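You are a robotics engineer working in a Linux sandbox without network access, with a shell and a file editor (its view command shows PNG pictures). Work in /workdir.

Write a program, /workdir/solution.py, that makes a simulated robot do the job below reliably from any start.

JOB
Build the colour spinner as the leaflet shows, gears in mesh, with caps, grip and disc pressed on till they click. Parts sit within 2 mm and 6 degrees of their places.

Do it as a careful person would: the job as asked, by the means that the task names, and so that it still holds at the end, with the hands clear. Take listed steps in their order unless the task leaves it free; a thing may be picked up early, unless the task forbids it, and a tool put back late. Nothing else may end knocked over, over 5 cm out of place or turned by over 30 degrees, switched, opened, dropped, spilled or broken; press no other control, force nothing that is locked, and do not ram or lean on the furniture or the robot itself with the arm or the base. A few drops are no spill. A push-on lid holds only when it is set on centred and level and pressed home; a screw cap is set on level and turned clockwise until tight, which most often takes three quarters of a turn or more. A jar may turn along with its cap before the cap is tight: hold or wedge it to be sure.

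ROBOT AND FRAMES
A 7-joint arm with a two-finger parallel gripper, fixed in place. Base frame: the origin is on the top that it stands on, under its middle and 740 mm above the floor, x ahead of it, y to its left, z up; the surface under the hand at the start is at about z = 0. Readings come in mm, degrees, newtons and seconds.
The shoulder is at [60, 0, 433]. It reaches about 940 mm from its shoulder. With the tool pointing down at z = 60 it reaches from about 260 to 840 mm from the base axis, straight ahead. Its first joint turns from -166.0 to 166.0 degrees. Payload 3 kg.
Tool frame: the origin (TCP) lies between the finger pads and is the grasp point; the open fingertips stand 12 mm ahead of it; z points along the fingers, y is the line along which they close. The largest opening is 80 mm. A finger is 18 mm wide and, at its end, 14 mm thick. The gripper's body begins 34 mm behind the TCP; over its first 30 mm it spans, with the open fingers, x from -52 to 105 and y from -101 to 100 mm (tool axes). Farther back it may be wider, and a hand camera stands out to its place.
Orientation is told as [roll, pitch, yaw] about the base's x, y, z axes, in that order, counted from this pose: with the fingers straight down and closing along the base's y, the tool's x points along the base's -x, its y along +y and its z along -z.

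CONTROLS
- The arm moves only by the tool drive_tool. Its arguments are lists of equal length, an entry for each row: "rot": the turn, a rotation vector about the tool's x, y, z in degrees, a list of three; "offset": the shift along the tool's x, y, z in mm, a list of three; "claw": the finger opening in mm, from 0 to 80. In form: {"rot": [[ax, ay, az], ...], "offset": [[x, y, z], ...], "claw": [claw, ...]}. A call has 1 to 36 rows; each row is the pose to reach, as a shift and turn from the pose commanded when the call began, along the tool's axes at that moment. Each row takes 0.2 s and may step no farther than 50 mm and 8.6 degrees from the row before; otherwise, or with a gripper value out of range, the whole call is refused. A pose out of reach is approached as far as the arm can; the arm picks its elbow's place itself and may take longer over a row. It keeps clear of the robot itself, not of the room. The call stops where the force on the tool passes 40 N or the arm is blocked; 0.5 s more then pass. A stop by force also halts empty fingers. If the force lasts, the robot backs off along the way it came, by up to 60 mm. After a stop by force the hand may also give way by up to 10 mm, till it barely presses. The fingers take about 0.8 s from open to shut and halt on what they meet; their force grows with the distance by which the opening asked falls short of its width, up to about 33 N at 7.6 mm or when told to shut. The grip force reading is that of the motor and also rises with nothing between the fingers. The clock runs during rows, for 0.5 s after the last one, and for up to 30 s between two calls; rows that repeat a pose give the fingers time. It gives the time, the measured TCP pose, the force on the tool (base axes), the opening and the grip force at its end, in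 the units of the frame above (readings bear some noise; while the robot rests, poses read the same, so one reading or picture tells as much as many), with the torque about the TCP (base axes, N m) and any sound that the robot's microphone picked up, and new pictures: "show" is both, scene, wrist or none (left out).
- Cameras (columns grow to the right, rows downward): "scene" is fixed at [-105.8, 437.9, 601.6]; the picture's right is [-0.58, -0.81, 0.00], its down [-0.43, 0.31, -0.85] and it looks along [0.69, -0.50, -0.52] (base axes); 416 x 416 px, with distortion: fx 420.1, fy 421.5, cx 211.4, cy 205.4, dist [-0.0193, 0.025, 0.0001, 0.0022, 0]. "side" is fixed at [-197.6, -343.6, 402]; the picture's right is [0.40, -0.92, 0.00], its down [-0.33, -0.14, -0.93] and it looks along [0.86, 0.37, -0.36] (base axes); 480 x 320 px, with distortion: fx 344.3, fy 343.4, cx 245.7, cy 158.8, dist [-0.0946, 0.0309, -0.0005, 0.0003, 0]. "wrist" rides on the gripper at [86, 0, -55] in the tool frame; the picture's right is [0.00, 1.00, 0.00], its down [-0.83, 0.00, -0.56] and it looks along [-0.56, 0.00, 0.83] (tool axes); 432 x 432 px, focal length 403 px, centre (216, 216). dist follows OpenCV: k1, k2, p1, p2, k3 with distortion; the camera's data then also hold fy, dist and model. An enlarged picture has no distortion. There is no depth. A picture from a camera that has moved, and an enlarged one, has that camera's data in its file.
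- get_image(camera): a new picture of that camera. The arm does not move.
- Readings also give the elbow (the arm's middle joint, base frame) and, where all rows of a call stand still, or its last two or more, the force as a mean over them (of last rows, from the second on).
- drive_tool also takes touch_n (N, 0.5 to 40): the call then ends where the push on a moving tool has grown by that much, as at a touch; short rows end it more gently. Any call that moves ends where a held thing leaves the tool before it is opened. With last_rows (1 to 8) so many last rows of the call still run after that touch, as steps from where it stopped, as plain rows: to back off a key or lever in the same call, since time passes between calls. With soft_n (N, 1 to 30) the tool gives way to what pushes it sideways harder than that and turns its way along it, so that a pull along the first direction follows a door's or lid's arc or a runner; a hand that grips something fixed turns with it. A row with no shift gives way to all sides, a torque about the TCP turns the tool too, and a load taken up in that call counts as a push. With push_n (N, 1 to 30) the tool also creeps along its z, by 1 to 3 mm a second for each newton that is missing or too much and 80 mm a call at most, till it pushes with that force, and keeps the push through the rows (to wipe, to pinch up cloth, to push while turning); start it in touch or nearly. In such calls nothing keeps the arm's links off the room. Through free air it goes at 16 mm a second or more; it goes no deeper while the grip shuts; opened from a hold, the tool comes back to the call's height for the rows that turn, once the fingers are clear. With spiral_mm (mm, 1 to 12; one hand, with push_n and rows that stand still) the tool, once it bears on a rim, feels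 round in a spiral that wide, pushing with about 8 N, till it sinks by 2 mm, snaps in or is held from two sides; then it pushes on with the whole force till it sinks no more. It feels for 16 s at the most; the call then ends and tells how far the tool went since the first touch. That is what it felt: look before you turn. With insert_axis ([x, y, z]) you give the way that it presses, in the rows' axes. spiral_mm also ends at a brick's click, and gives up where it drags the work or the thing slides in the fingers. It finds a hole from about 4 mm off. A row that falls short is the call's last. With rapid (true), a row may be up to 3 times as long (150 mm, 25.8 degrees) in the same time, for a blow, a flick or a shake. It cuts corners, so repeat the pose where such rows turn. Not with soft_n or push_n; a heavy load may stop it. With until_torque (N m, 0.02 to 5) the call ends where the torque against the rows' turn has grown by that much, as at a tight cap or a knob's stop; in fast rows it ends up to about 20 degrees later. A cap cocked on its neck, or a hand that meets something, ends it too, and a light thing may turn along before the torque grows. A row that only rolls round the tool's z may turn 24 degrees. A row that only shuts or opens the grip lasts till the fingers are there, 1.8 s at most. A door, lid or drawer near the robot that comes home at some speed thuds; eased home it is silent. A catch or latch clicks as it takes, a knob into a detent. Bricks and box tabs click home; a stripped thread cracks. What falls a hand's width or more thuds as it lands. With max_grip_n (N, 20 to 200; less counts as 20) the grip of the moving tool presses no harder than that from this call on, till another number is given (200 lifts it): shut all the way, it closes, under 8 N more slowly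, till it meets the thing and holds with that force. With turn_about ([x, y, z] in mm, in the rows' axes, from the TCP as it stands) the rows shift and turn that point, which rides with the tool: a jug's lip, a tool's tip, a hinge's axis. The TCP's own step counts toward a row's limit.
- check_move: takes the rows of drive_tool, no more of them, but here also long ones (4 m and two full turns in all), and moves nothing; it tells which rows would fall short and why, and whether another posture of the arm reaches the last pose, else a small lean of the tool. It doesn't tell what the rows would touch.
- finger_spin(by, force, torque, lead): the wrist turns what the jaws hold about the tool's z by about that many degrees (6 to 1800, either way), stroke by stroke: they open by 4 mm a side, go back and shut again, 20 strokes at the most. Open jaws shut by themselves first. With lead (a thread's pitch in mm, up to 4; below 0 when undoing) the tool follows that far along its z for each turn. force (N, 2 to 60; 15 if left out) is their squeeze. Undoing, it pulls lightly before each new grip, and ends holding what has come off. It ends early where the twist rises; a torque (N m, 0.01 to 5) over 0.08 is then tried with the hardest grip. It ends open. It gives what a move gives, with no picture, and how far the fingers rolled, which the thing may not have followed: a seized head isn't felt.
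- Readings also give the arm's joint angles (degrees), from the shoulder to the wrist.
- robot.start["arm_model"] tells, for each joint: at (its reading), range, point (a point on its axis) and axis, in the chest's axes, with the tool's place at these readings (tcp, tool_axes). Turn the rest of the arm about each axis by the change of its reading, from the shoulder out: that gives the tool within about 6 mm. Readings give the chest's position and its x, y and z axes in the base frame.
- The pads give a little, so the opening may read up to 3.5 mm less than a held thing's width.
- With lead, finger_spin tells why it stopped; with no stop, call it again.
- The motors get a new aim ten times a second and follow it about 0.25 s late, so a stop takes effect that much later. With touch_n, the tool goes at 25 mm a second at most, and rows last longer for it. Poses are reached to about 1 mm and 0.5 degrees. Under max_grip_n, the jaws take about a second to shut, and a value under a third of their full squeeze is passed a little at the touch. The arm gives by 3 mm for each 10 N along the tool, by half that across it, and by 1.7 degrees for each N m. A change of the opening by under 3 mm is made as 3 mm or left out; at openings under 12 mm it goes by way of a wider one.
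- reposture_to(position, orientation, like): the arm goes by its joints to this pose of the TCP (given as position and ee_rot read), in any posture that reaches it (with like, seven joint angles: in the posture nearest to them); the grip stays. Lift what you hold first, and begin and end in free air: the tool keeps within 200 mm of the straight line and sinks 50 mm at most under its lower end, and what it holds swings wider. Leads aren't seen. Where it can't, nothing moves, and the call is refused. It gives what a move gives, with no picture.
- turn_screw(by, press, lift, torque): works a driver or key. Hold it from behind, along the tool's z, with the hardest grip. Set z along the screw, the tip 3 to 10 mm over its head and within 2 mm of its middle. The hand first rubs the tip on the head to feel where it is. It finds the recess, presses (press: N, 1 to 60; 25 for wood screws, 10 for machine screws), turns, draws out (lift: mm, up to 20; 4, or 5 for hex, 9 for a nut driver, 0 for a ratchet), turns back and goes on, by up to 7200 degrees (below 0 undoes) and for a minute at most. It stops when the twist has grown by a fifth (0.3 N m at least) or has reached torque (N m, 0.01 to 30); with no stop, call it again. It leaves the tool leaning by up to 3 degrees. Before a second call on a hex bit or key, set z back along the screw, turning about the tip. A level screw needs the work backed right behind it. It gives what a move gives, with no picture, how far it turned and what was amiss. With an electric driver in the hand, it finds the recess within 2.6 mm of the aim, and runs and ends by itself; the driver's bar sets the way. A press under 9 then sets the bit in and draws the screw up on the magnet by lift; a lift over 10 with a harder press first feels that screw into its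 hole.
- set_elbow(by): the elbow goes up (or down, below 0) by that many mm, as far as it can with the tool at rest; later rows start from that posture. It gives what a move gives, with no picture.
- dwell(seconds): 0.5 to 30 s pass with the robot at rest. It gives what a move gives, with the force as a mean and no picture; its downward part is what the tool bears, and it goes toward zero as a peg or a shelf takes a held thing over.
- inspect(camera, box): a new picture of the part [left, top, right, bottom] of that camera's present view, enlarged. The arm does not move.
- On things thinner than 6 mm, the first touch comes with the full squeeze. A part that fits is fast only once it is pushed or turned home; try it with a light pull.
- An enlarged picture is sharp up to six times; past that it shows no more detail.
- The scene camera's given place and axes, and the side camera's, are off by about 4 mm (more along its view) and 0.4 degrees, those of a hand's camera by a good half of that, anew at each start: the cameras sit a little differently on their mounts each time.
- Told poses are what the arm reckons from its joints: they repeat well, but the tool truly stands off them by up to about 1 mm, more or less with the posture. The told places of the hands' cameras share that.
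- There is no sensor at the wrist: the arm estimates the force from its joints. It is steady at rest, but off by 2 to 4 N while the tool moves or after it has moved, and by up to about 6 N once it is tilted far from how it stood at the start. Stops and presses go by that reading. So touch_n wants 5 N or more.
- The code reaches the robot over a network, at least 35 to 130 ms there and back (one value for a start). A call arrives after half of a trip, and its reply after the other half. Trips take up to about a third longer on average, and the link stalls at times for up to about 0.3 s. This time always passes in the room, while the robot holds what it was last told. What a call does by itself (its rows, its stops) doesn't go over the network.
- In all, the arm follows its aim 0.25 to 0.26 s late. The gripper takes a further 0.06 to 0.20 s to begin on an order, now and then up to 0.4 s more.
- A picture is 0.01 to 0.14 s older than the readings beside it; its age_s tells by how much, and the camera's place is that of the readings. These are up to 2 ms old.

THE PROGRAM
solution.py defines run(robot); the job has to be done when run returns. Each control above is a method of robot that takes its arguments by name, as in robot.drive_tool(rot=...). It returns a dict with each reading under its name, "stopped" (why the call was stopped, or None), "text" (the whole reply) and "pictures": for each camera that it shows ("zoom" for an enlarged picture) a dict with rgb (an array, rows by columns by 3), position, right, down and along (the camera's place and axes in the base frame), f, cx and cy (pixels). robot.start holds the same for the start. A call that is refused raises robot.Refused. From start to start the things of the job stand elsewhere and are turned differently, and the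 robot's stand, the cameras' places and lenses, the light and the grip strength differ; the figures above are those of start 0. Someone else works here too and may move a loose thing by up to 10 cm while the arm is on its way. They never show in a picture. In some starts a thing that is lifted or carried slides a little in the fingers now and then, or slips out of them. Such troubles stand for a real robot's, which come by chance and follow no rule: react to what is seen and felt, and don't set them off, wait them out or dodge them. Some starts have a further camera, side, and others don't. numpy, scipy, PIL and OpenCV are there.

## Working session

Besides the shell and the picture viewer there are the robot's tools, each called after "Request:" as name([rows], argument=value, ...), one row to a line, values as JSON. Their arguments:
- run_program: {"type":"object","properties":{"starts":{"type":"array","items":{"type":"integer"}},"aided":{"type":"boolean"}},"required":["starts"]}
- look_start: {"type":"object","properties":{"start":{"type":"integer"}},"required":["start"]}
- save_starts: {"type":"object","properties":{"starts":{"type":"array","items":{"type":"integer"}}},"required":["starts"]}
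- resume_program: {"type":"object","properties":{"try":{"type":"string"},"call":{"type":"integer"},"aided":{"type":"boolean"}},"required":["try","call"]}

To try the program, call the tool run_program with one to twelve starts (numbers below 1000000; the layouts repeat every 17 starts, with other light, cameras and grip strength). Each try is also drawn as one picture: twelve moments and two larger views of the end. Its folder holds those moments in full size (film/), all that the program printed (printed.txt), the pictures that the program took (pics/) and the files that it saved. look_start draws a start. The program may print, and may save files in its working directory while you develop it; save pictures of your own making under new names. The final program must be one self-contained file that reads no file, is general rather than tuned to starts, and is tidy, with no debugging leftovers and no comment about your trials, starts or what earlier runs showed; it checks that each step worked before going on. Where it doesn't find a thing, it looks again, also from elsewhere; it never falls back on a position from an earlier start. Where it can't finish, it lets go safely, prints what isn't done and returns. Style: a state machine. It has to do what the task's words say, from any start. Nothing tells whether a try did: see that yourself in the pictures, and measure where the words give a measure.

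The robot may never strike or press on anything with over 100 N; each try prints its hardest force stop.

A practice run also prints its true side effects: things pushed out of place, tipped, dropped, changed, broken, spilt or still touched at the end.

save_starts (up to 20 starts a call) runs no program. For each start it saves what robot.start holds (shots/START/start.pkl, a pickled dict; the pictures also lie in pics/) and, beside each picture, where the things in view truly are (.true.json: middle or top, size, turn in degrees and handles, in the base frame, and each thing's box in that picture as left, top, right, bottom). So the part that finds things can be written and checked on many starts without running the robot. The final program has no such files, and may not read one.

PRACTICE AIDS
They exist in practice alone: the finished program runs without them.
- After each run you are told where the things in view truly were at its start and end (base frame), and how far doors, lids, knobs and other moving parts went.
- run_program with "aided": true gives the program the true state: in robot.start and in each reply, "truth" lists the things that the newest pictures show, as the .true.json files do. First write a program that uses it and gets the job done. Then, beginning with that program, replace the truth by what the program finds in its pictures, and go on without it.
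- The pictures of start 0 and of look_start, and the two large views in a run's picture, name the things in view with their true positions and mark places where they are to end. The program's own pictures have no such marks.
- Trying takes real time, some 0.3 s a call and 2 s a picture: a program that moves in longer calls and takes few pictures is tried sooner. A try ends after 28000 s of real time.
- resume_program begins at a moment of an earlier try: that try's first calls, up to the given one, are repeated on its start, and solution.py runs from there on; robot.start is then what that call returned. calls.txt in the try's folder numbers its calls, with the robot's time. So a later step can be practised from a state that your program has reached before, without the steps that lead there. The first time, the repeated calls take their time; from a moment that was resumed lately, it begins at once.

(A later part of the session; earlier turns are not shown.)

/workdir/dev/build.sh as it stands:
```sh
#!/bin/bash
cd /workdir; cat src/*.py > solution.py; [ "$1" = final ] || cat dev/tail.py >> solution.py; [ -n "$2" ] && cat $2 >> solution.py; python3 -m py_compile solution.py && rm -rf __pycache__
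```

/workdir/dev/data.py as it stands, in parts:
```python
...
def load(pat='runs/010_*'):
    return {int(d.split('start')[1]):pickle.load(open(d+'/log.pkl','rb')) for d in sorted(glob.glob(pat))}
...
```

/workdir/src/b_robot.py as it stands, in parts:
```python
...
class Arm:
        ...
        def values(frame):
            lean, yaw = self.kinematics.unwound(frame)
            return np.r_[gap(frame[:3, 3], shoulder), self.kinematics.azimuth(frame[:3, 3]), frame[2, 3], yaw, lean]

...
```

```bash
cd /workdir && cat src/g_plan.py
```

```text
# ---------------------------------------------------------------- the workplace, and plans for the hand in it

HOVER = 55.0
SIGHTING_HEIGHT = 48.0
SIGHT_ROOM = 14.0
NUDGE = 36.0
MOST_LEAN = 60.0
MOST_FITTING_LEAN = 26.0
# What a plan costs more if the part has to be stood up first, or even laid down and then stood up.
STANDING_COST, LAYING_COST = 60.0, 200.0


@dataclass(eq=False)
class Thing:
    """A part, where it was last seen, and the step that it has been fitted for."""
    kind: Kind
    frame: np.ndarray
    quality: float = 1.0
    step: Step = None
    perched: bool = False
    clicked: bool = False

    @property
    def middle(self):
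        return apply(self.frame, self.kind.shape.middle)

    def solids(self):
        return self.kind.shape.solids(self.frame)


class Bench:
    """What is known of the workplace. Room that is not yet known to be free counts as taken."""

    def __init__(self):
        self.plate = self.board = self.leaflet = None
        self.things = []

    def move_plate(self, frame):
        """The plate lies loose on the board, and takes along what sits on its axles."""
        change, self.plate = frame @ inverse(self.plate), frame
        for thing in self.things:
            if thing.step or thing.perched:
                thing.frame = change @ thing.frame

    def support(self, point, margin=0.0):
        """The height of the plate, the board or the table under a point."""
        for frame, (low, high) in ((self.plate, PLATE), (self.board, BOARD)):
            place = apply(inverse(frame), point)[:2]
            if ((place > low[:2] - margin) & (place < high[:2] + margin)).all():
                return self.board[2, 3] + high[2]
        return self.board[2, 3]

    def tall_solids(self):
        if self.plate is None:
            return STAND + [Solid.box(np.eye(4), (-1500, -1500, -50), (1500, 1500, 290))]
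        foot, half = self.leaflet, LEAFLET_WIDTH / 2 + 8
        if foot is None:
            foot, half = self.board @ pose((0, 130, 0)), 450
        leaning = foot @ pose(axes=turn(-X * LEAFLET_LEAN))
        return STAND + [Solid.box(leaning, (-half, -5, -20), (half, 100, LEAFLET_LENGTH + 8))]

    def obstacles(self, without=None):
        """All that stands on the table and the board."""
        if self.plate is None:
            return self.tall_solids()
        return (self.tall_solids() + [Solid.box(self.plate, *PLATE)] + self.axles()
                + [Solid.rod(self.board, 3.5, BOARD_TOP, BOARD_TOP + 7, x, y) for x, y in PEGS] + self.parts(without))

    def solids(self, without=None):
        ground = [] if self.plate is None else [Solid.box(self.board, *box) for box in (TABLE, BOARD)]
        return ground + self.obstacles(without)

    def axles(self):
        return [Solid.rod(self.plate, 3, PLATE_TOP, top, x) for x, top in AXLES.values()]

    def parts(self, without=None):
        return [solid for thing in self.things if thing is not without for solid in thing.solids()]

    def loose(self, kind):
        return [thing for thing in self.things if thing.kind is kind and not thing.step]

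    def missing(self, least_quality=0.0):
        return [kind for kind in KINDS
                if sum(thing.kind is kind and thing.quality > least_quality for thing in self.things) < kind.count]

    def note(self, new):
        """Notes a part. Of too many of a kind, the one that fitted its picture worst was a mistake."""
        self.things.append(new)
        if sum(thing.kind is new.kind for thing in self.things) > new.kind.count:
            self.things.remove(min(self.loose(new.kind), key=lambda thing: thing.quality))

    def mate(self, step):
        return next(thing for thing in self.things if thing.kind is step.mate and thing.step)

    def seat(self, step):
        """The pose of the step's part when it is home, and the height of the tip of the axle or pin that takes it."""
        x, top = AXLES[step.axle]
        seat = self.plate @ pose((x, 0, step.height))
        if not (step.mate and step.clicks):
            return seat, self.plate[2, 3] + top
        mate = self.mate(step)
        pin = mate.kind.shape.tiers[-1]
        tip = apply(mate.frame, (pin.x, 0, pin.top))
        return pose((*tip[:2], seat[2, 3]), seat[:3, :3]), tip[2]

    def spins(self, step, spin):
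        """The turns on its seat, from the plate's x, that suit a part: a gear's gaps must take its mate's teeth."""
        if not step.meshes:
            return spin + np.arange(0.0, 360, 6)
        (count, _, phase), (mate_count, _, mate_phase) = WHEEL.teeth, SMALL_TEETH
        mate_tooth = wrap(heading((inverse(self.plate) @ self.mate(step).frame)[:, 0]) + mate_phase, 360 / mate_count)
        return 180 - mate_tooth * mate_count / count - phase + (np.arange(count) + 0.5) * 360 / count


@dataclass
class Plan:
    """A pose of the tool, the pose that it comes from, and the opening that clears the part.

    A final plan fits the part. One with a stroke pushes it.
    """
    cost: float
    tool: np.ndarray
    hover: np.ndarray = None
    opening: float = OPEN
    final: bool = False
    stroke: np.ndarray = None


def cheapest(options, check, enough=12):
    """Of options (cost, value), the plan that is cheapest with the cost that its check adds; None if none passes."""
    plans = []
    for cost, value in sorted(options, key=lambda option: option[0]):
        if any(cost >= plan.cost for plan in plans) or len(plans) >= enough:
            break
        plan = check(value)
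        if plan:
            plans.append(replace(plan, cost=plan.cost + cost))
    return min(plans, key=lambda plan: plan.cost, default=None)


def lean_of(axes):
    return float(np.degrees(np.arccos(np.clip(-axes[2, 2], -1, 1))))


def lowest(frame, balls):
    return float((balls[:, :3] @ frame[2, :3] - balls[:, 3]).min() + frame[2, 3])


def by_its_ends(held):
    return abs(held[1, 2]) > 0.7


def grip_width(shape, held=np.eye(4)):
    tier = shape.held_tier()
    if by_its_ends(held):
        return shape.height
    return 2 * tier.outer * (np.cos(np.pi / tier.teeth[0]) if tier.teeth else 1)


def most_standing_lean(shape):
    """The lean from which a part that is let go is sure to settle on its foot."""
    return 0.6 * np.degrees(np.arctan2(shape.tiers[0].outer, shape.weight_height))


def pinched(shape, held):
    """The pose in the hand that a part takes when the fingers close on it."""
    axis = held[:3, 2]
    point, kept = (shape.middle, Y) if by_its_ends(held) else (shape.grasp_point, X + Z)
    axes = turn(swing(axis, axis * kept)) @ held[:3, :3]
    return pose(apply(held, point) * (1, 0, 1) - axes @ point, axes)


def settled(shape, frame):
    """The pose in which a part comes to rest when it is let go on a level top."""
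    level = lowest(frame, shape.balls)
    if frame[2, 2] > 0.5 or not shape.lies:
        return pose((*frame[:2, 3], level), turn(swing(frame[:3, 2], Z)) @ frame[:3, :3])
    lying = turn(Z * heading(frame[:3, 2])) @ turn(Y * shape.lies[0])
    return centred(shape, np.r_[apply(frame, shape.middle)[:2], level + shape.lies[1]], lying)


def resting(shape, held, lean):
    """The tool's pose when the held part, leaning by that much, touches a level top at the origin."""
    righting = swing(DOWN @ held[:3, 2], Z)
    axes = turn(righting * (1 - lean / max(np.linalg.norm(righting), 1e-6))) @ DOWN
    part = pose(axes=axes) @ held
    return pose(-np.r_[apply(part, shape.middle * (lean > 60))[:2], lowest(part, shape.balls)], axes)


def least_lean(shape, held):
    """How nearly upright the hand can stand the held part on a level top."""
    for lean in np.arange(0.0, 120, 3):
        tool = resting(shape, held, lean)
        if lean_of(tool) < MOST_LEAN and lowest(tool, body_balls()) > 3:
            return lean
    return 180.0


class Planner:
    """Finds poses and paths in which the arm reaches and touches nothing."""

    def __init__(self, arm, bench):
        self.arm, self.bench = arm, bench
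        self.failed = []

    def effort(self, frame, start=None):
        """The cost of turning the hand to a pose: high near the wrist's stops and near poses that have failed."""
        unwound = self.arm.kinematics.unwound
        (lean, yaw), (lean_now, yaw_now) = unwound(frame), unwound(self.arm.aim if start is None else start)
        return (0.04 * (abs(yaw - yaw_now) + np.linalg.norm(lean - lean_now))
                + 0.4 * max(0, abs(yaw - self.arm.kinematics.easiest_yaw(frame)) - 135)
                + 60 * sum(distance_between(frame, bad) < 70 and turn_between(frame, bad) < 25 for bad in self.failed))

    def links_clear(self, joints):
        solids = self.bench.tall_solids()
        return clearance(self.arm.kinematics.arm_balls(joints), [solids[0], solids[-1]]) > 8

    def reaches(self, frame, easily=True):
        """Whether the arm takes a pose with its links clear. One at the edge of its reach is not taken easily."""
        joints = self.arm.kinematics.solve(frame)
        return not easily if joints is None else self.links_clear(joints)

    def room(self, frames, balls, solids, limit=8.0):
        for frame in frames:
            limit = clearance(moved_balls(frame, balls), solids, limit)
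            if limit < 0:
                break
        return limit

    def margin(self, frames, opening, solids):
        """The hand's clearance over some poses; its body must keep farther off than its fingers."""
        body = self.room(frames, body_balls(), solids, 10.0) - 2
        return body if body < 0 else min(body, self.room(frames, finger_balls(round(opening)), solids))

    def leg(self, frame, height, balls, solids):
        """A free pose at that height or above to which the hand can rise, straight or away from the robot."""
        rise = max(0.0, height - frame[2, 3])
        outward = unit((frame[:3, 3] - self.arm.kinematics.shoulder) * (1, 1, 0))
        least = min(2, self.room([frame], balls, solids) - 0.5)
        tops = [shifted(frame, Z * rise + outward * share * max(rise, 20)) for share in (0, 0.5, 1, 1.5)]
        for easily, top in product((True, False), tops):
            if (self.room([top], balls, solids, 14) > 12
                    and self.room(self.arm.line(frame, top, 12), balls, solids) > least and self.reaches(top, easily)):
                return top
        return None

    def joint_crossing(self, first, last, lifted=False):
        """Poses that the joints sweep on their way to the plain posture, which undoes any winding of the wrist."""
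        kinematics = self.arm.kinematics
        begin, end = kinematics.solve(first, self.arm.joints), kinematics.solve(last)
        if begin is None or end is None:
            return None
        postures, poses = kinematics.sweep([begin] + [np.r_[begin[0], 0, 0, 135, begin[4:]]] * lifted + [end])
        return poses if all(map(self.links_clear, postures)) else None

    def lifted_crossing(self, first, last):
        return self.joint_crossing(first, last, lifted=True)

    def arc_crossing(self, first, last):
        poses = self.arm.arc(first, last)
        return poses if all(self.reaches(frame, False) for frame in poses[2::3]) else None

    def routes(self, goal, balls, solids):
        """Free paths to a pose, the best first. Those to a far pose rise, cross above everything and come down."""
        start, line = self.arm.aim, self.arm.line
        near = distance_between(start, goal) < 45 and turn_between(start, goal) < 35
        if near and self.room(line(start, goal, 15), balls, solids) > 2:
            yield line(start, goal)
        unknown = Solid.box(np.eye(4), (-1500, -1500, -50), (1500, 1500, 55))
        for crossing in (self.joint_crossing, self.arc_crossing, self.lifted_crossing):
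            for height in (90, 110, 135, 165, 200, 250, 310, 390):
                first, last = (self.leg(frame, height, balls, solids) for frame in (start, goal))
                across = first is not None and last is not None and crossing(first, last)
                if across and self.room(across, balls, solids + [unknown], 14) > 12:
                    up, down = (line(*ends) if distance_between(*ends) > 1 else []
                                for ends in ((start, first), (last, goal)))
                    yield up + across + down
                    break

    def sight_room(self, frame, target):
        """How far the line of sight from a pose to a target keeps off the stand and the leaflet."""
        line = as_balls(np.linspace(target, (frame @ CAMERA_MOUNT)[:3, 3], 60), 0)
        return SIGHT_ROOM if self.bench.plate is None else clearance(line, self.bench.tall_solids(), SIGHT_ROOM)

    def viewpoint(self, target, distance, yaws, slants, high=0.0):
        """A pose that shows a target that high above the picture's middle. The first yaw and slant are the best."""
        solids = self.bench.solids()

        def check(frame):
            sight = self.sight_room(frame, target)
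            if sight > 2 and self.room([frame], hand_balls(OPEN), solids, 25) > 20 and self.reaches(frame):
                return Plan(2 * (SIGHT_ROOM - sight), frame)
            return None

        options = []
        for yaw, slant in product(yaws, slants):
            axes = tool_axes(yaw, CAMERA_SLANT - high - slant)
            camera = pose(axes=axes) @ CAMERA_MOUNT @ pose(axes=turn(X * high))
            frame = pose(target - camera[:3, 3] - distance * camera[:3, 2], axes)
            options.append((abs(slant - slants[0]) + 0.05 * abs(wrap(yaw - yaws[0])) + self.effort(frame), frame))
        return cheapest(options, check)

    # -- taking a part

    def taking(self, thing, step):
        return (self.grasp(thing, step) or self.end_grasp(thing) or self.grasp(thing, step, finely=True)
                or self.nudge(thing))

    def grasp(self, thing, step, supposed=None, finely=False):
        """A grasp from which the part can be fitted, or else stood up, or else laid down in a better place.

        For a supposed pose of the part, it is a plain grasp from which it can be stood up.
        """
        shape, frame = thing.kind.shape, thing.frame if supposed is None else supposed
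        solids, obstacles, own = self.bench.solids(thing), self.bench.obstacles(thing), shape.solids(frame)
        tier, centre = shape.held_tier(), apply(frame, shape.grasp_point)
        most_detour = np.inf if supposed is None else LAYING_COST
        skews = (0, -10, 10, -20, 20) if supposed is None and not finely else [0]
        if tier.teeth:
            spins = (np.arange(tier.teeth[0]) + 0.5) * 360 / tier.teeth[0] - 90
        else:
            spins = np.arange(0.0, 360, 180 if supposed is not None else 2 if finely else 10)
            if not shape.cranked:
                spins += heading(frame[:3, :3].T @ (Z if abs(frame[2, 2]) < 0.9 else -self.arm.aim[:3, 0]))
        options = []
        for skew, pitch in product(skews, np.arange(-180.0, 180, 2.5 if finely else 5)):
            slant = turn(X * skew) @ turn(Y * pitch) @ DOWN
            turns = frame[:3, :3] @ Rotation.from_euler('z', spins, degrees=True).as_matrix() @ slant
            turns = turns[(-turns[:, 2, 2] > np.cos(np.radians(MOST_LEAN))) & (np.abs(turns[:, 2, 1]) < 0.45)]
            detour = self.detour(shape, inverse(pose(shape.grasp_point, slant))) if len(turns) else np.inf
            for axes in turns if detour < most_detour else []:
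                awkward = 2 * abs(skew) + 0.3 * lean_of(axes) + 40 * abs(axes[2, 1])
                options.append((detour + awkward + self.effort(pose(centre, axes)), (axes, skew, detour)))

        def check(option):
            axes, skew, detour = option
            nominal = pose(centre - 6 * axes[:, 2], axes)
            if self.room([nominal], body_balls(), solids) < -8 or not self.reaches(nominal):
                return None
            for spare in (14, 7):
                opening = 2 * tier.outer + spare + min(shape.height, 18) * np.sin(np.radians(abs(skew)))
                for shortfall, tool in self.pad_places(shape, frame, axes, opening, solids):
                    hover = tool @ pose(-Z * HOVER)
                    way = [tool, tool @ pose(-Z * 12), tool @ pose(-Z * 30), shifted(tool, Z * 8), hover]
                    if min(self.margin(way, opening, solids), self.margin(way[:3], opening, own)) < 0.8:
                        continue
                    if not (self.reaches(tool) and self.reaches(hover, easily=not finely)):
                        return None
                    held = inverse(tool) @ frame
                    if detour < STANDING_COST:
                        fitting = self.fitting(thing, held, step, hover)
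                        further = np.clip(fitting.cost - 12, 0, STANDING_COST) if fitting else STANDING_COST
                    else:
                        further = max(0, self.detour(shape, held) - detour)
                    tight = max(0, 6 - self.margin(way[:1], opening, obstacles))
                    cost = shortfall + 3 * tight + (14 - spare) / 2 + further
                    return Plan(cost, tool, hover, opening) if detour + further < most_detour else None
            return None

        return cheapest(options, check, 12 if supposed is None else 1)

    @staticmethod
    def detour(shape, held):
        """The cost of getting a part that is held like this upright on its axle."""
        slant = lean_of(held)
        if slant <= MOST_FITTING_LEAN:
            return slant
        lean = least_lean(shape, held)
        if lean <= most_standing_lean(shape):
            return STANDING_COST + 40 * lean / most_standing_lean(shape)
        return LAYING_COST + 0.1 * abs(slant - 90) if shape.lies and lean < 115 else np.inf

    @staticmethod
    def pad_places(shape, frame, axes, opening, solids):
        """Poses with these axes, deep and shallow, that put much of the part's axis between the pads; with costs."""
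        (low, high), tier, centre = shape.held_at, shape.held_tier(), apply(frame, shape.grasp_point)
        line = apply(frame, np.outer(np.arange(max(low - 2, tier.bottom), high + 0.1, 0.5), Z))
        steps = np.array(list(product(np.arange(-9, 9.1), [0], np.arange(-14, 4.1))))
        origins = centre + steps @ axes.T
        local = (line[None] - origins[:, None]) @ axes
        held = 0.5 * ((np.abs(local[..., 0]) < 8.2) & (np.abs(local[..., 2] - 3) < 8.2)).sum(1)
        corners = [(x, side * y, z) for x, z in ((-9, 4), (-9, 10), (-7, TIP), (0, TIP), (7, TIP), (9, 10), (9, 4))
                   for y in (grip_width(shape) / 2, opening / 2 + 7, opening / 2 + 14) for side in (-1, 1)]
        corners = origins[:, None] + np.array(corners) @ axes.T
        room = np.min([solid.distance(corners).min(1) for solid in solids if solid.distance(centre) < 70]
                      + [np.full(len(origins), 9.0)], axis=0)
        if axes[:, 2] @ frame[:3, 2] < -0.85:
            room = np.minimum(room, ((corners - frame[:3, 3]) @ frame[:3, 2]).min(1) - low + 1.8)
        off_centre = np.linalg.norm(np.cross(local[:, 0] - 3 * Z, axes.T @ frame[:3, 2]), axis=1)
        costs = (1.5 * np.maximum(min(14, held.max()) - held, 0) + 1.2 * off_centre + 8 * np.maximum(1.7 - room, 0)
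                 + 0.2 * np.linalg.norm(steps + 3 * Z, axis=1))
        places = []
        for allowed in (room > 1, room > 3.5, (room > 1) & (steps[:, 2] < -7)):
            allowed = np.flatnonzero(allowed & (held >= 4.5))
            if len(allowed):
                best = allowed[costs[allowed].argmin()]
                places.append((0.5 * costs[best], pose(origins[best], axes)))
        return places

    def end_grasp(self, thing):
        """A grasp by the ends of a lying part, which serves to lay it down elsewhere."""
        shape, solids = thing.kind.shape, self.bench.solids(thing)
        if len(shape.tiers) > 1 or abs(thing.frame[2, 2]) > 0.3:
            return None
        opening, level = round(shape.height + 10), lowest(thing.frame, shape.balls)

        def check(tool):
            hover = tool @ pose(-Z * HOVER)
            margin = self.margin([tool, tool @ pose(-Z * 20), shifted(tool, Z * 8), hover], opening, solids)
            if margin < 0.8 or not (self.reaches(tool) and self.reaches(hover)):
                return None
            return Plan(3 * (8 - margin), tool, hover, opening)

        options = []
        for side, skew, pitch, shift in product((90, -90), (0, -8, 8, -16, 16), range(-40, 41, 10), (0, -3, 3, -5, 5)):
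            tool = pose(thing.middle, tool_axes(heading(thing.frame[:3, 2]) + side + skew, pitch)) @ pose(X * shift)
            tool = tool @ pose(Z * (level + 2.5 - lowest(tool, finger_balls(opening))) / tool[2, 2])
            options.append((abs(shift) + abs(skew) + 0.3 * abs(pitch) + self.effort(tool), tool))
        return cheapest(options, check)

    def stances(self, point, level, solids):
        """Poses, with their costs, in which the shut fingers come down to a level at a point and the hand has room."""
        leans = [np.zeros(3)] + [way * lean for lean in (15, 30, 42) for way in ring(1, 0, 12)]
        found = []
        for yaw, lean in product(range(0, 360, 15), leans):
            tool = pose(point, turn(lean) @ tool_axes(yaw)) @ pose(-Z * 8)
            tool = shifted(tool, Z * (level + 2.5 - lowest(tool, finger_balls(0))))
            room = self.room([tool, tool @ pose(-Z * HOVER)], body_balls(), solids, 20)
            if room > 0 and abs(tool[2, 1]) < 0.35 and self.reaches(tool):
                found.append((0.2 * lean_of(tool) + 20 * abs(tool[2, 1]) + 0.5 * (20 - room) + self.effort(tool), tool))
        return sorted(found, key=lambda stance: stance[0])[:80]

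    def nudge(self, thing):
        """A push with the shut fingers that moves a part, which they can't get round, to where there is more room."""
        bench, shape, fingers = self.bench, thing.kind.shape, finger_balls(0)
        solids, own, level = bench.solids(thing), thing.solids(), lowest(thing.frame, shape.balls)

        def check(option):
            way, tool = option
            behind = (shifted(tool, -way * back) for back in range(8, 80, 2))
            tool = next(frame for frame in behind if self.room([frame, frame @ pose(-Z * 12)], fingers, own) > 2)
            stroke, hover = way * (NUDGE + 2), tool @ pose(-Z * HOVER)
            frames = [shifted(frame, stroke * share)
                      for frame in (tool, tool @ pose(-Z * 20), hover) for share in (0, 0.5, 1)]
            margin = self.margin(frames, 0, solids) if self.room([tool], fingers, solids) > 1.2 else 0
            if margin < 1.2 or not all(map(self.reaches, (tool, hover, shifted(tool, stroke)))):
                return None
            tight = 10 * max(0, 2.5 - margin) + 10 - self.room(frames, body_balls(), solids, 10)
            return Plan(tight, tool, hover, 0, stroke=stroke)

        options, stances = [], self.stances(thing.middle, level, bench.tall_solids())
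        least_room = min(0.5, self.room([shifted(thing.frame, 2 * Z)], shape.balls, solids) - 0.5)
        for way in ring(1, 0, 24):
            end = thing.middle + way * NUDGE
            frames = [shifted(thing.frame, way * NUDGE * share + 2 * Z) for share in (0.3, 0.6, 1)]
            place = apply(inverse(bench.board), end)[:2]
            safe = ((place > SAFE_GROUND[0]) & (place < SAFE_GROUND[1])).all() and bench.support(end, -8) > level - 5
            if not safe or self.room(frames, shape.balls, solids) < least_room:
                continue
            crowding = (sum(max(0, 35 - solid.distance(end)) for solid in solids if solid.top > level + 5)
                        + sum(max(0, 130 - solid.distance(end + 70 * Z)) for solid in bench.tall_solids()))
            for (cost, tool), aside in product(stances, (0, -6, 6, -12, 12)):
                aslant = abs(wrap(heading(way) - heading(tool[:3, 1]), 90))
                options.append((crowding + cost + 0.2 * aslant + 1.5 * abs(aside),
                                (way, shifted(tool, np.cross(Z, way) * aside))))
        return cheapest(options, check)

    # -- putting a part

    def fitting(self, thing, held, step, start=None):
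        """Brings the part, held at that pose in the hand, to its seat. A spacer may slide the last bit by itself."""
        if lean_of(held) > MOST_FITTING_LEAN + 3:
            return None
        shape, solids = thing.kind.shape, self.bench.solids(thing)
        start = self.arm.aim if start is None else start
        seat, tip = self.bench.seat(step)
        width = grip_width(shape)
        spins = self.bench.spins(step, heading((inverse(seat) @ start @ held)[:, 0]))
        options = []
        for spin, short in product(spins, (0, 5, 10, 13) if shape.reversible else [0]):
            tool = shifted(spun(seat, spin), Z * short) @ inverse(held)
            pin_astray = max(0, abs(wrap(spin)) - 8) * shape.cranked
            options.append((self.effort(tool, start) + 3 * pin_astray + 0.6 * short, (tool, short)))

        def check(option):
            tool, short = option
            hover = shifted(tool, Z * (tip - seat[2, 3] - short)) @ pose((-0.3 * shape.radius, 0, -SIGHTING_HEIGHT))
            way = [tool, tool @ pose(-Z * 15), tool @ pose(-Z * HOVER)]
            margin = self.room(way[:1], finger_balls(round(width)), solids)
            margin = min(margin, self.margin(way, width + 8, solids)) if margin > 0.3 else margin
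            if margin < 0.3 or not (self.reaches(tool) and self.reaches(hover)):
                return None
            tight = max(0, 7 - self.room(way[:1], body_balls(), solids))
            return Plan(3 * tight + 10 * max(0, 1.8 - margin), tool, hover, width + 8, True)

        return cheapest(options, check)

    def free_spots(self, thing):
        """Spots of the board with room for the part, well apart from each other, with their costs."""
        board, size = self.bench.board, thing.kind.shape.size
        spots = grid(board, BOARD[0][:2] + (90, 25), BOARD[1][:2] - (90, 25), 10, BOARD_TOP).reshape(-1, 3)
        room = np.min([solid.distance(spots + 5 * Z) for solid in self.bench.obstacles(thing)], axis=0) - size
        to_thing, to_plate, to_arm = (np.linalg.norm((spots - point)[:, :2], axis=1)
                                      for point in (thing.middle, board[:3, 3], self.arm.kinematics.shoulder))
        costs = np.maximum(45 - room, 0) + 0.03 * (to_thing + to_plate) + 0.2 * np.maximum(340 - to_arm, 0)
        chosen = []
        for index in np.argsort(costs):
            if room[index] > 10 and len(chosen) < 8 and all(gap(spots[index], spot) > 35 for _, spot in chosen):
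                chosen.append((costs[index], spots[index]))
        return chosen

    def setting_down(self, thing, held, step):
        """Stands the held part on a free spot of the board, or lays it down there such that it can be stood up."""
        shape, solids, obstacles = thing.kind.shape, self.bench.solids(thing), self.bench.obstacles(thing)
        opening, spots = grip_width(shape, held) + 12, self.free_spots(thing)
        leans = [(40 * lean / most_standing_lean(shape), lean)
                 for lean in np.arange(0, min(most_standing_lean(shape), lean_of(held)) + 0.1, 3)]
        if shape.lies:
            leans += [(LAYING_COST + abs(extra), shape.lies[0] + extra) for extra in (0, -10, 10, 20)]
        options = []
        for lean_cost, lean in leans:
            rest = resting(shape, held, lean)
            drop = max(0, 1.2 - lowest(rest, finger_balls(round(opening))))
            if drop > 3 or lean_of(rest) > MOST_LEAN or lowest(rest, body_balls()) + drop < 3 - BOARD_TOP:
                continue
            for (spot_cost, spot), yaw in product(spots, heading(-self.arm.aim[:3, 0]) + np.arange(0, 360, 30)):
                tool = pose(spot + Z * drop, turn(Z * yaw)) @ rest
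                options.append((lean_cost + spot_cost + 6 * drop + self.effort(tool), (tool, drop, lean)))

        def check(option):
            tool, drop, lean = option
            way, hover = [tool, tool @ pose(-Z * 20), tool @ pose(-Z * HOVER)], shifted(tool, Z * 45)
            if self.margin(way, opening, solids) < 0.5 or not (self.reaches(tool) and self.reaches(hover)):
                return None
            if lean > 60 and not self.grasp(thing, step, settled(shape, shifted(tool, -Z * drop) @ held)):
                return None
            tight = max(0, 10 - self.room(way, hand_balls(round(opening)), obstacles, 10))
            return Plan(2 * tight, tool, hover, opening)

        return cheapest(options, check)
```

```bash
cd /workdir && ls runs | tail -25; ls runs/027_start120; cat runs/027_start120/printed.txt; cat dev/an.py
```

```text
024_start105
024_start106
024_start107
024_start108
024_start109
024_start110
025_start0
026_start111
026_start112
026_start113
026_start114
026_start115
026_start116
026_start117
026_start118
027_start120
027_start121
027_start122
027_start123
027_start124
027_start125
027_start126
027_start127
027_start136
028_start120
calls.txt
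film
film.png
pics
printed.txt
solution.py
numpy/_core/fromnumeric.py:3860: RuntimeWarning: Mean of empty slice.
  return _methods._mean(a, axis=axis, dtype=dtype,
numpy/_core/_methods.py:136: RuntimeWarning: invalid value encountered in divide
  ret = um.true_divide(
Not done: blue gear on axle B; medium spacer on axle C; yellow gear on axle C; long spacer on axle D; crank gear on axle D; axle cap on axle B; axle cap on axle C; axle cap on axle D; crank grip on the crank gear; colour disc on the tall pinion
#!/usr/bin/env python3
"""an.py run-number... : terse summary of runs"""
import sys,glob,re,os
SH={'NUDGE':'N','APPROACH':'a','GRASP':'g','CARRY':'c','INSERT':'i','VERIFY':'v','PRESS':'p','SET_DOWN':'D','LOST':'L','SEARCH':'S','GIVE_UP':'!','FINISH':'F','END':'','NEXT_STEP':' ','FIND_PLATE':'f','CALIBRATE':'k','SURVEY':'u'}
args=[a for a in sys.argv[1:] if not a.startswith('-')]; verbose='-q' not in sys.argv
nums=[]
for a in args:
    if '-' in a: x,y=a.split('-'); nums+=range(int(x),int(y)+1)
    else: nums.append(int(a))
for n in nums:
    for d in glob.glob('/workdir/runs/%03d_*'%n):
        if not os.path.exists(d+'/log.txt'): print(os.path.basename(d),'no log'); continue
        L=open(d+'/log.txt').read().split('\n'); seq=''; notes=[]; step=''; last=''
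        for l in L:
            l=l.strip()
            if l.startswith('>'):
                w=l.split(); seq+=SH.get(w[1],w[1]); last=' '.join(w[2:5])
                if w[1]=='APPROACH': step=' '.join(w[5:7])+w[-1][-1:]
                continue
            m=re.search(r' q(\d\.\d\d)',l); bad=False
            if re.search(r'REFUSED|TWISTED|ROUTE|hardest|passed its|CHECK|FAILED|NO ROUTE|NOT TRACKED|Traceback|Error|spiral|thud|blocked|force passed|left the|plan grasp None|setting_down None',l): bad=True
            if m and re.search(r'held|upright|sight',l) and (float(m[1])<0.5 or 'False' in l or 'none' in l): bad=True
            mm=re.match(r'plate moved (\S+) (\S+) (\S+)deg',l)
            if mm and (abs(float(mm[1]))+abs(float(mm[2]))>2.5 or abs(float(mm[3]))>1): bad=True
            if "touch_n': 8" in l and 'touch' in l.split('op')[-1]: bad=True
            mm=re.search(r'moved \[(.*?)\] turned \[(.*?)\]',l)
            if mm and (max(abs(float(x)) for x in mm[1].split())>2.5 or max(abs(float(x)) for x in mm[2].split())>4): bad=True
            if bad: notes.append('    %s| %s'%(step,re.sub(r' +',' ',l).replace('drive ','').replace("'",'')[:150]))
        print(os.path.basename(d),last,seq.replace('agciv','.').replace('agcipv',':').replace(' ','_').replace('._','.').replace(':_',':'))
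        if verbose: print('\n'.join(notes[:14]+['    +%d more'%(len(notes)-14)]*(len(notes)>14))) if notes else None
```

```bash
cd /workdir && dev/build.sh final && cmp solution.py dev/solution_027.py && echo restored; python3 dev/an.py 28; grep -n "blue" runs/028_start120/log.txt | head -20; sed -n 1,3p runs/027_start120/calls.txt | cut -c1-300; wc -l runs/027_start120/calls.txt
```

```text
restored
028_start120 #428 t521 cpu81 ku_agcD.......:::agcD::F
    tall pinionA| v15 held tall pinion q0.34 moved [-0. 0.2 0.2] turned [-0.1 -0.1 -0. ] truth-fit [0.5 0.1 0.6] 0.7s
5:   v1 loose blue gear q0.58 [-233.1  -31.5   12. ] tilt0.0 spin-103.7 truth-fit [0.9 1.4 0.6] 1.2s
70:> APPROACH #132 t154 cpu26 blue gear on axle B
73:   v22 loose blue gear q0.64 [-232.4  -33.3   12. ] tilt0.1 spin-102.6 truth-fit [0.4 0.8 0.6] 1.2s
79:   v23 held blue gear q0.61 moved [-0.5  0.2  0.4] turned [-0.1  1.1  0. ] truth-fit [ 1.1  0.2 -0.1] 1.1s
87:   v25 upright blue gear q0.61 [-17.2   0.   31.8] tilt1.1 spin-79.0 truth-fit [0.9 0.6 0.8] 0.5s
1 1.1 s drive_tool
2 1.2 s check_move
3 3.7 s drive_tool
451 runs/027_start120/calls.txt
```

View /workdir/runs/027_start120/film.png

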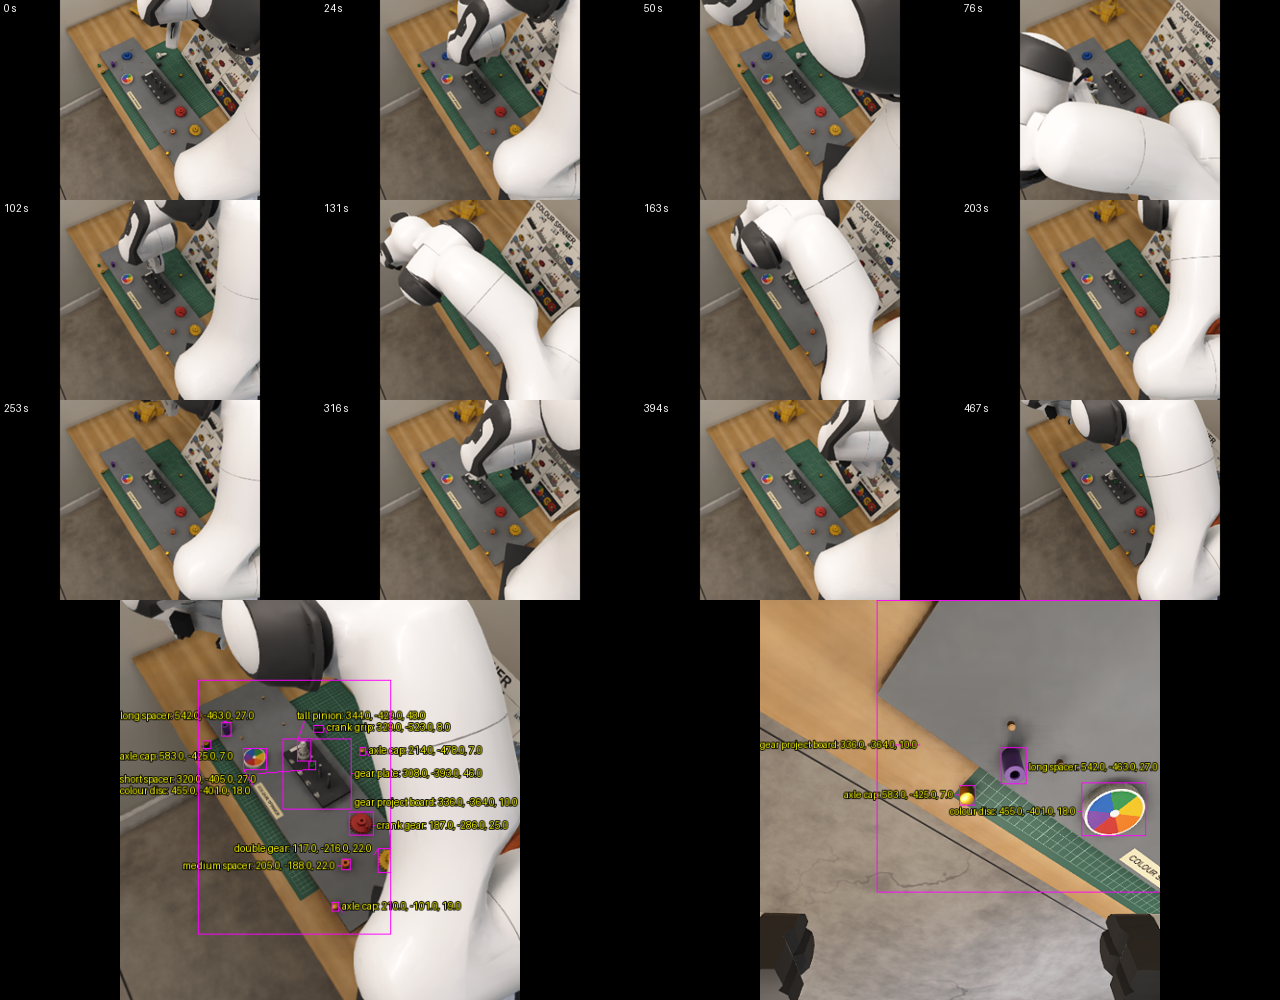

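```bash
cd /workdir && awk '$2>150 && $2<185' runs/027_start120/calls.txt | cut -c1-200; sed -n 68,90p runs/028_start120/log.txt | cut -c1-220; ls runs/027_start120/pics | wc -l; ls runs/027_start120/film
```

```text
127 151.2 s drive_tool
128 152.2 s dwell
129 152.2 s inspect
130 152.3 s inspect
131 154.0 s set_elbow
132 154.1 s check_move
133 156.3 s drive_tool
134 157.3 s dwell
135 157.3 s inspect
136 159.7 s drive_tool
137 162.6 s drive_tool
138 163.8 s drive_tool
139 164.7 s drive_tool
140 165.9 s drive_tool
141 166.0 s check_move
142 168.0 s drive_tool
143 168.2 s check_move
144 170.0 s drive_tool
145 171.0 s dwell
146 171.1 s get_image
147 171.2 s check_move
148 172.4 s drive_tool
149 173.4 s dwell
150 173.5 s get_image
151 173.7 s check_move
152 175.0 s drive_tool
153 176.2 s dwell
154 176.3 s get_image
155 176.4 s check_move
156 177.8 s drive_tool
157 178.8 s dwell
158 178.9 s get_image
159 179.0 s check_move
160 180.6 s drive_tool
161 181.6 s dwell
162 181.7 s get_image
163 181.9 s check_move
164 184.2 s drive_tool
   v21 upright short spacer q0.63 [-17.2  -0.1  21.9] tilt0.3 spin-56.2 truth-fit [1.2 0.9 0.2] 0.3s
> NEXT_STEP #132 t154 cpu26 
> APPROACH #132 t154 cpu26 blue gear on axle B
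   plan grasp [ 493.2 -536.4   34.3] y-113 p-0 r-0 c4 0.2s
   #133 set_e {'by': 150} t156 [331.9, -347.7, 140.9] F [0.1, -0.9, 2.0] op 79.9 out of reach, approached as far as the arm can: row 1
   v22 loose blue gear q0.64 [-232.4  -33.3   12. ] tilt0.1 spin-102.6 truth-fit [0.4 0.8 0.6] 1.2s
   plan grasp [ 493.7 -535.8   34.4] y-112 p0 r-0 c3 0.2s
> GRASP #137 t160 cpu28 
   #139 drive {'touch_n': 8} t165 [493.7, -535.8, 34.5] F [-0.9, -0.8, 3.4] op 37.4 
> CARRY #142 t168 cpu28 
   plan fitting [ 318.8 -406.    54.3] y-88 p0 r0 c1 0.0s
   v23 held blue gear q0.61 moved [-0.5  0.2  0.4] turned [-0.1  1.1  0. ] truth-fit [ 1.1  0.2 -0.1] 1.1s
   plate moved 0.27 -0.78 0.00deg
   v24 sight axle tip q0.78 True
   plan fitting [ 319.  -404.6   54.7] y-88 p-1 r-0 c0 0.0s
> INSERT #147 t171 cpu29 
   #151 drive {'touch_n': 16.0} t178 [318.5, -404.1, 54.9] F [-0.6, 0.5, 1.7] op 21.8 stopped in row 9: touch
> VERIFY #154 t181 cpu29 
   plate moved -0.26 0.48 0.04deg
   v25 upright blue gear q0.61 [-17.2   0.   31.8] tilt1.1 spin-79.0 truth-fit [0.9 0.6 0.8] 0.5s
> NEXT_STEP #159 t184 cpu30 
> APPROACH #159 t184 cpu30 medium spacer on axle C
   plan grasp [ 206.5 -188.3   34.3] y-25 p15 r-0 c28 4.0s
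224
00_0s.png
01_24s.png
02_50s.png
03_76s.png
04_102s.png
05_131s.png
06_163s.png
07_203s.png
08_253s.png
09_316s.png
10_394s.png
11_467s.png
```

```bash
cd /workdir && grep -h -B3 -A1 "left the\|leaves the\|LOST" runs/0*/log.txt | grep -v "^--" | cut -c1-260 | grep -i "#\|LOST" | head -80
```

```text
> APPROACH #124 t150 cpu23 blue gear on axle B
> LOST #128 t152 cpu23 
> SEARCH #128 t152 cpu23 
> APPROACH #383 t501 cpu75 crank grip on the crank gear
> LOST #388 t510 cpu76 
> SEARCH #388 t510 cpu76 
   #397 set_e {'by': 150} t533 [529.9, -508.5, 254.9] F [-0.1, -0.6, -1.7] op 79.7 out of reach, approached as far as the arm can: row 1
> LOST #401 t537 cpu91 
> SEARCH #401 t537 cpu91 
   #284 set_e {'by': 150} t350 [348.0, 333.7, 141.9] F [-1.0, -1.1, -2.7] op 79.5 out of reach, approached as far as the arm can: row 1
> LOST #288 t356 cpu59 
> SEARCH #288 t356 cpu59 
   #364 set_e {'by': 150} t454 [201.8, 312.4, 233.1] F [-0.2, -2.2, -2.5] op 79.5 out of reach, approached as far as the arm can: row 1
> LOST #369 t462 cpu64 
> SEARCH #369 t462 cpu64 
> APPROACH #458 t572 cpu70 axle cap on axle D
> LOST #462 t582 cpu75 
> SEARCH #462 t582 cpu75 
> APPROACH #501 t628 cpu76 axle cap on axle D
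> LOST #505 t635 cpu78 
> SEARCH #505 t635 cpu78 
   #587 set_e {'by': 150} t746 [201.1, 314.1, 234.0] F [0.8, -0.9, -1.5] op 79.9 out of reach, approached as far as the arm can: row 1
> LOST #592 t754 cpu84 
> SEARCH #592 t754 cpu84 
   #668 set_e {'by': 150} t856 [147.8, 332.4, 233.4] F [-0.2, -0.8, -2.0] op 79.5 out of reach, approached as far as the arm can: row 1
> LOST #673 t864 cpu89 
> SEARCH #673 t864 cpu89 
   #753 set_e {'by': 150} t970 [147.7, 333.7, 234.1] F [-1.4, -1.4, -1.9] op 79.9 out of reach, approached as far as the arm can: row 1
> LOST #758 t978 cpu94 
> SEARCH #758 t978 cpu94 
   #846 set_e {'by': 150} t1094 [147.9, 333.2, 233.8] F [-0.9, 0.3, -2.7] op 79.5 out of reach, approached as far as the arm can: row 1
> LOST #851 t1103 cpu99 
> SEARCH #851 t1103 cpu99 
   #942 set_e {'by': 150} t1220 [200.3, 314.7, 233.1] F [0.0, -0.6, -1.7] op 79.5 out of reach, approached as far as the arm can: row 1
> LOST #947 t1228 cpu104 
> SEARCH #947 t1228 cpu104 
   #1035 set_e {'by': 150} t1344 [148.0, 332.5, 233.8] F [-1.3, 0.3, -2.8] op 79.5 out of reach, approached as far as the arm can: row 1
> LOST #1040 t1352 cpu109 
> SEARCH #1040 t1352 cpu109 
   #1126 set_e {'by': 150} t1471 [201.4, 314.0, 233.4] F [-0.9, 0.1, -2.1] op 79.5 out of reach, approached as far as the arm can: row 1
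> LOST #1131 t1478 cpu115 
> SEARCH #1131 t1478 cpu115 
   #1209 set_e {'by': 150} t1582 [148.1, 332.5, 233.6] F [-1.1, -0.4, -1.7] op 79.9 out of reach, approached as far as the arm can: row 1
> LOST #1214 t1591 cpu120 
> SEARCH #1214 t1591 cpu120 
   #1305 set_e {'by': 150} t1708 [201.0, 313.5, 234.6] F [-0.8, -1.9, -3.1] op 79.9 out of reach, approached as far as the arm can: row 1
> LOST #1310 t1715 cpu126 
> SEARCH #1310 t1715 cpu126 
   #1393 set_e {'by': 150} t1820 [201.3, 312.6, 234.0] F [-0.1, -0.2, -2.2] op 79.5 out of reach, approached as far as the arm can: row 1
> LOST #1398 t1828 cpu131 
> SEARCH #1398 t1828 cpu131 
> APPROACH #201 t243 cpu40 long spacer on axle D
> LOST #205 t250 cpu43 
> SEARCH #205 t250 cpu43 
   #417 set_e {'by': 150} t547 [359.0, -23.8, 87.9] F [0.2, -1.8, 0.5] op 13.8 out of reach, approached as far as the arm can: row 1
   #419 drive {} t551 [394.0, 43.7, 72.8] F [3.0, 0.9, 1.4] op 0.0 stopped in row 15: the held thing left the tool; the commanded pose is now the measured one
> LOST #419 t551 cpu99 
> SEARCH #419 t551 cpu99 
> APPROACH #150 t184 cpu42 medium spacer on axle C
> LOST #154 t194 cpu45 
> SEARCH #154 t194 cpu45 
   #442 set_e {'by': 150} t557 [382.1, 297.2, 141.9] F [-0.4, 0.3, 2.1] op 79.9 out of reach, approached as far as the arm can: row 1
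> LOST #447 t565 cpu88 
> SEARCH #447 t565 cpu88 
   #456 set_e {'by': 150} t599 [224.6, 264.3, 255.7] F [-1.2, 0.1, 4.9] op 79.9 out of reach, approached as far as the arm can: row 1
> LOST #461 t609 cpu112 
> SEARCH #461 t609 cpu112 
   #468 set_e {'by': 150} t617 [412.1, 232.5, 255.4] F [1.0, -1.4, 1.2] op 79.7 out of reach, approached as far as the arm can: row 1
> LOST #472 t623 cpu114 
> SEARCH #472 t623 cpu114 
   #480 set_e {'by': 150} t655 [224.9, 264.7, 254.8] F [-2.2, 0.3, 4.2] op 79.9 out of reach, approached as far as the arm can: row 1
> LOST #485 t664 cpu138 
> SEARCH #485 t664 cpu138 
   #491 set_e {'by': 150} t671 [412.9, 232.0, 255.6] F [0.9, -1.3, -0.5] op 79.7 out of reach, approached as far as the arm can: row 1
> LOST #495 t677 cpu139 
> SEARCH #495 t677 cpu139 
   #503 set_e {'by': 150} t708 [224.6, 264.5, 255.4] F [-0.1, 1.1, 4.9] op 79.7 out of reach, approached as far as the arm can: row 1
> LOST #508 t718 cpu162 
> SEARCH #508 t718 cpu162 
   #515 set_e {'by': 150} t725 [412.7, 232.6, 255.2] F [1.0, -0.6, -1.8] op 79.9 out of reach, approached as far as the arm can: row 1
```

```bash
cd /workdir && for f in runs/0*/log.txt; do grep -q "left the tool" $f && { echo "== $f"; grep -n -B9 "left the tool" $f | grep -E "APPROACH|plan grasp|left the tool|CARRY|plan fitting|plan setting" | cut -c1-150; }; done | head -150
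```

```text
== runs/015_start5/log.txt
274-   plan grasp [356.3  -1.6  30.5] y97 p-25 r0 c127 1.1s
277-> CARRY #416 t544 cpu99 
278-   plan fitting None 0.0s
279-   plan setting_down [394.2  43.6  28.1] y97 p59 r-0 c21 0.1s
281:   #419 drive {} t551 [394.0, 43.7, 72.8] F [3.0, 0.9, 1.4] op 0.0 stopped in row 15: the held thing left the tool; the commanded pose is now the 
== runs/017_start35/log.txt
32-> APPROACH #78 t87 cpu17 tall pinion on axle A
33-   plan grasp [ 396.  -319.    52.8] y18 p5 r0 c9 0.3s
36-   plan grasp [ 395.8 -318.7   51.6] y18 p5 r-0 c7 0.3s
39-> CARRY #88 t102 cpu19 
40-   plan fitting [ 343.6 -429.8   61.6] y18 p5 r-0 c0 0.0s
41:   #90 drive {} t103 [365.7, -403.5, 141.3] F [0.8, 0.9, -1.0] op 0.0 stopped in row 4: the held thing left the tool; the commanded pose is now the
273-> APPROACH #401 t714 cpu296 long spacer on axle D
274-   plan grasp [ 480.4 -516.8   44.3] y-125 p0 r-0 c63 11.0s
276-   plan grasp [ 480.7 -517.    44.1] y-125 p-0 r-0 c63 10.3s
279-> CARRY #410 t746 cpu318 
280-   plan fitting None 0.8s
281-   plan setting_down [ 480.2 -516.8   44.1] y-125 p0 r0 c7 0.0s
282:   #412 drive {} t748 [480.9, -516.3, 89.1] F [-0.9, 0.2, 0.0] op 0.0 stopped in row 2: the held thing left the tool; the commanded pose is now th
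== runs/017_start36/log.txt
361-   plan setting_down [514.6 482.3  45.3] y-25 p-0 r0 c9 0.0s
364-> APPROACH #521 t1043 cpu510 long spacer on axle D
365-   plan grasp [515.4 481.8  45. ] y-25 p-0 r-0 c63 10.8s
367-   plan grasp [514.8 482.1  44.7] y-25 p-0 r0 c63 10.4s
370:   #530 drive {} t1074 [514.4, 482.1, 106.9] F [-1.3, -2.8, 0.8] op 0.0 stopped in row 3: the held thing left the tool; the commanded pose is now 
== runs/018_start55/log.txt
293-   plan grasp [331.6  19.4  16.5] y129 p45 r-0 c158 1.1s
296-   plan grasp [331.2  19.4  16.5] y129 p45 r-0 c149 1.1s
299-> CARRY #471 t627 cpu116 
300-   plan fitting None 0.0s
301-   plan setting_down [228.5 176.7  28. ] y159 p-30 r-0 c54 0.3s
302:   #473 drive {} t631 [293.4, 203.3, 199.5] F [-0.7, -0.2, 2.9] op 0.0 heard: thud | stopped in row 16: the held thing left the tool; the commande
330-   plan grasp [544.7 310.1  15.6] y-17 p-0 r-0 c203 0.5s
333-   plan grasp [544.4 309.4  15.6] y-17 p-0 r0 c203 0.6s
336-> CARRY #518 t692 cpu126 
337-   plan fitting None 0.0s
338-   plan setting_down [516.2 480.7  27.3] y-17 p0 r0 c212 0.6s
339:   #520 drive {} t694 [530.0, 431.9, 89.7] F [0.3, 0.5, 0.6] op 0.0 stopped in row 5: the held thing left the tool; the commanded pose is now the 
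== runs/019_start71/log.txt
117-> APPROACH #199 t233 cpu49 long spacer on axle D
118-   plan grasp [ 508.3 -473.7   44.4] y-115 p-0 r0 c3 2.2s
120-   plan grasp [ 508.8 -472.7   44.3] y-115 p0 r0 c3 2.1s
123:   #208 drive {} t249 [508.9, -472.8, 106.8] F [1.0, -0.7, 0.8] op 0.0 stopped in row 3: the held thing left the tool; the commanded pose is now t
== runs/019_start73/log.txt
296-> APPROACH #436 t530 cpu90 colour disc on the tall pinion
297-   plan grasp [605.4  37.5  27.2] y-70 p-0 r0 c3 0.7s
300-   plan grasp [605.3  37.7  27.2] y-70 p-0 r-0 c3 0.7s
303:   #446 drive {} t544 [604.2, 38.0, 90.0] F [-0.3, 0.7, -0.3] op 11.2 stopped in row 3: the held thing left the tool; the commanded pose is now th
== runs/019_start76/log.txt
63-> APPROACH #121 t140 cpu32 blue gear on axle B
64-   plan grasp [728.1 -36.   35.5] y-69 p-0 r-0 c3 0.2s
67-   plan grasp [727.7 -35.1  35.5] y-69 p0 r-0 c3 0.2s
70:   #131 drive {} t155 [727.7, -35.5, 98.7] F [-1.7, 1.4, -0.7] op 0.0 stopped in row 3: the held thing left the tool; the commanded pose is now the
233-> APPROACH #357 t438 cpu77 crank grip on the crank gear
234-   plan grasp [ 634.8 -150.5   15.5] y-31 p-0 r0 c205 1.0s
237-   plan grasp [ 634.7 -150.6   15.5] y-31 p-0 r0 c203 1.0s
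240:   #367 drive {} t453 [634.3, -150.9, 79.0] F [-0.2, 1.3, -0.6] op 0.0 stopped in row 3: the held thing left the tool; the commanded pose is now t
== runs/022_start78/log.txt
145-   plan grasp [ 235.7 -120.7   36.1] y-72 p20 r-0 c32 0.6s
148-> CARRY #228 t278 cpu46 
149-   plan fitting [ 478.9 -110.7   66.1] y-51 p20 r-0 c1 0.0s
151:   #231 drive {} t280 [431.9, -157.1, 117.1] F [-0.1, -2.4, -2.0] op 0.0 stopped in row 6: the held thing left the tool; the commanded pose is now
== runs/023_start102/log.txt
23-> APPROACH #68 t70 cpu19 tall pinion on axle A
24-   plan grasp [ 465.5 -159.3   39.6] y-60 p-0 r-0 c6 0.6s
26-   plan grasp [ 464.7 -159.2   39.6] y-60 p-0 r-0 c0 0.3s
29-> CARRY #77 t88 cpu21 
30-   plan fitting [546.7 -60.4  61.6] y-60 p0 r-0 c0 0.0s
31:   #79 drive {} t90 [549.2, -63.2, 148.8] F [-2.5, -0.2, -0.9] op 0.0 stopped in row 5: the held thing left the tool; the commanded pose is now the
== runs/024_start104/log.txt
119-> APPROACH #195 t234 cpu44 long spacer on axle D
120-   plan grasp [472.2 627.5  32.4] y-25 p-0 r0 c3 2.1s
122-   plan grasp [471.3 627.6  32.4] y-25 p0 r-0 c3 2.0s
125:   #204 drive {} t250 [471.8, 626.8, 88.3] F [0.8, 0.6, -1.2] op 0.0 stopped in row 3: the held thing left the tool; the commanded pose is now the
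188-> APPROACH #284 t363 cpu69 axle cap on axle B
189-   plan grasp [338.3 428.7  26.9] y-25 p-0 r-0 c3 0.8s
192-   plan grasp [336.9 428.2  26.8] y-25 p0 r-0 c3 0.8s
195-> CARRY #294 t377 cpu71 
196-   plan fitting [404.1 319.9  66.9] y-1 p-0 r-0 c1 0.1s
197:   #296 drive {} t378 [402.9, 327.1, 121.1] F [0.1, 1.0, 0.1] op 0.0 stopped in row 4: the held thing left the tool; the commanded pose is now the
```

```bash
cd /workdir && ls shots | tr '\n' ' '; python3 - <<'E'
import json,glob,collections,numpy as np
names=collections.Counter(); rows={}
for d in sorted(glob.glob('shots/*'),key=lambda s:int(s.split('/')[1])):
    s=int(d.split('/')[1]); th={}
    for f in glob.glob(d+'/**/*.true.json',recursive=True):
        j=json.load(open(f)); j=j if isinstance(j,list) else j.get('things',j)
        for t in j: th[t['name']+str(np.round(t.get('centre',t.get('top',[0,0,0])),-1))]=t
    for t in th.values(): names[t['name']]+=1
    if s<1: print(list(th.values())[0])
print(names)
E
```

```text
0 1 10 11 12 13 14 15 16 2 3 4 5 6 7 8 9 {'name': 'gear plate', 'centre': [495.0, -60.0, 46.0], 'size': [170.0, 76.0, 67.0], 'yaw': -180.0, 'tilt': 0, 'foot_top_z': [12.0, 79.0], 'box': [204, 218, 275, 272]}
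Counter({'axle cap': 51, 'double gear': 34, 'gear plate': 17, 'tall pinion': 17, 'short spacer': 17, 'medium spacer': 17, 'long spacer': 17, 'crank gear': 17, 'crank grip': 17, 'colour disc': 17, 'gear project board': 15, 'colour spinner leaflet': 11, 'mug': 3, 'orange t-shirt': 1})
```

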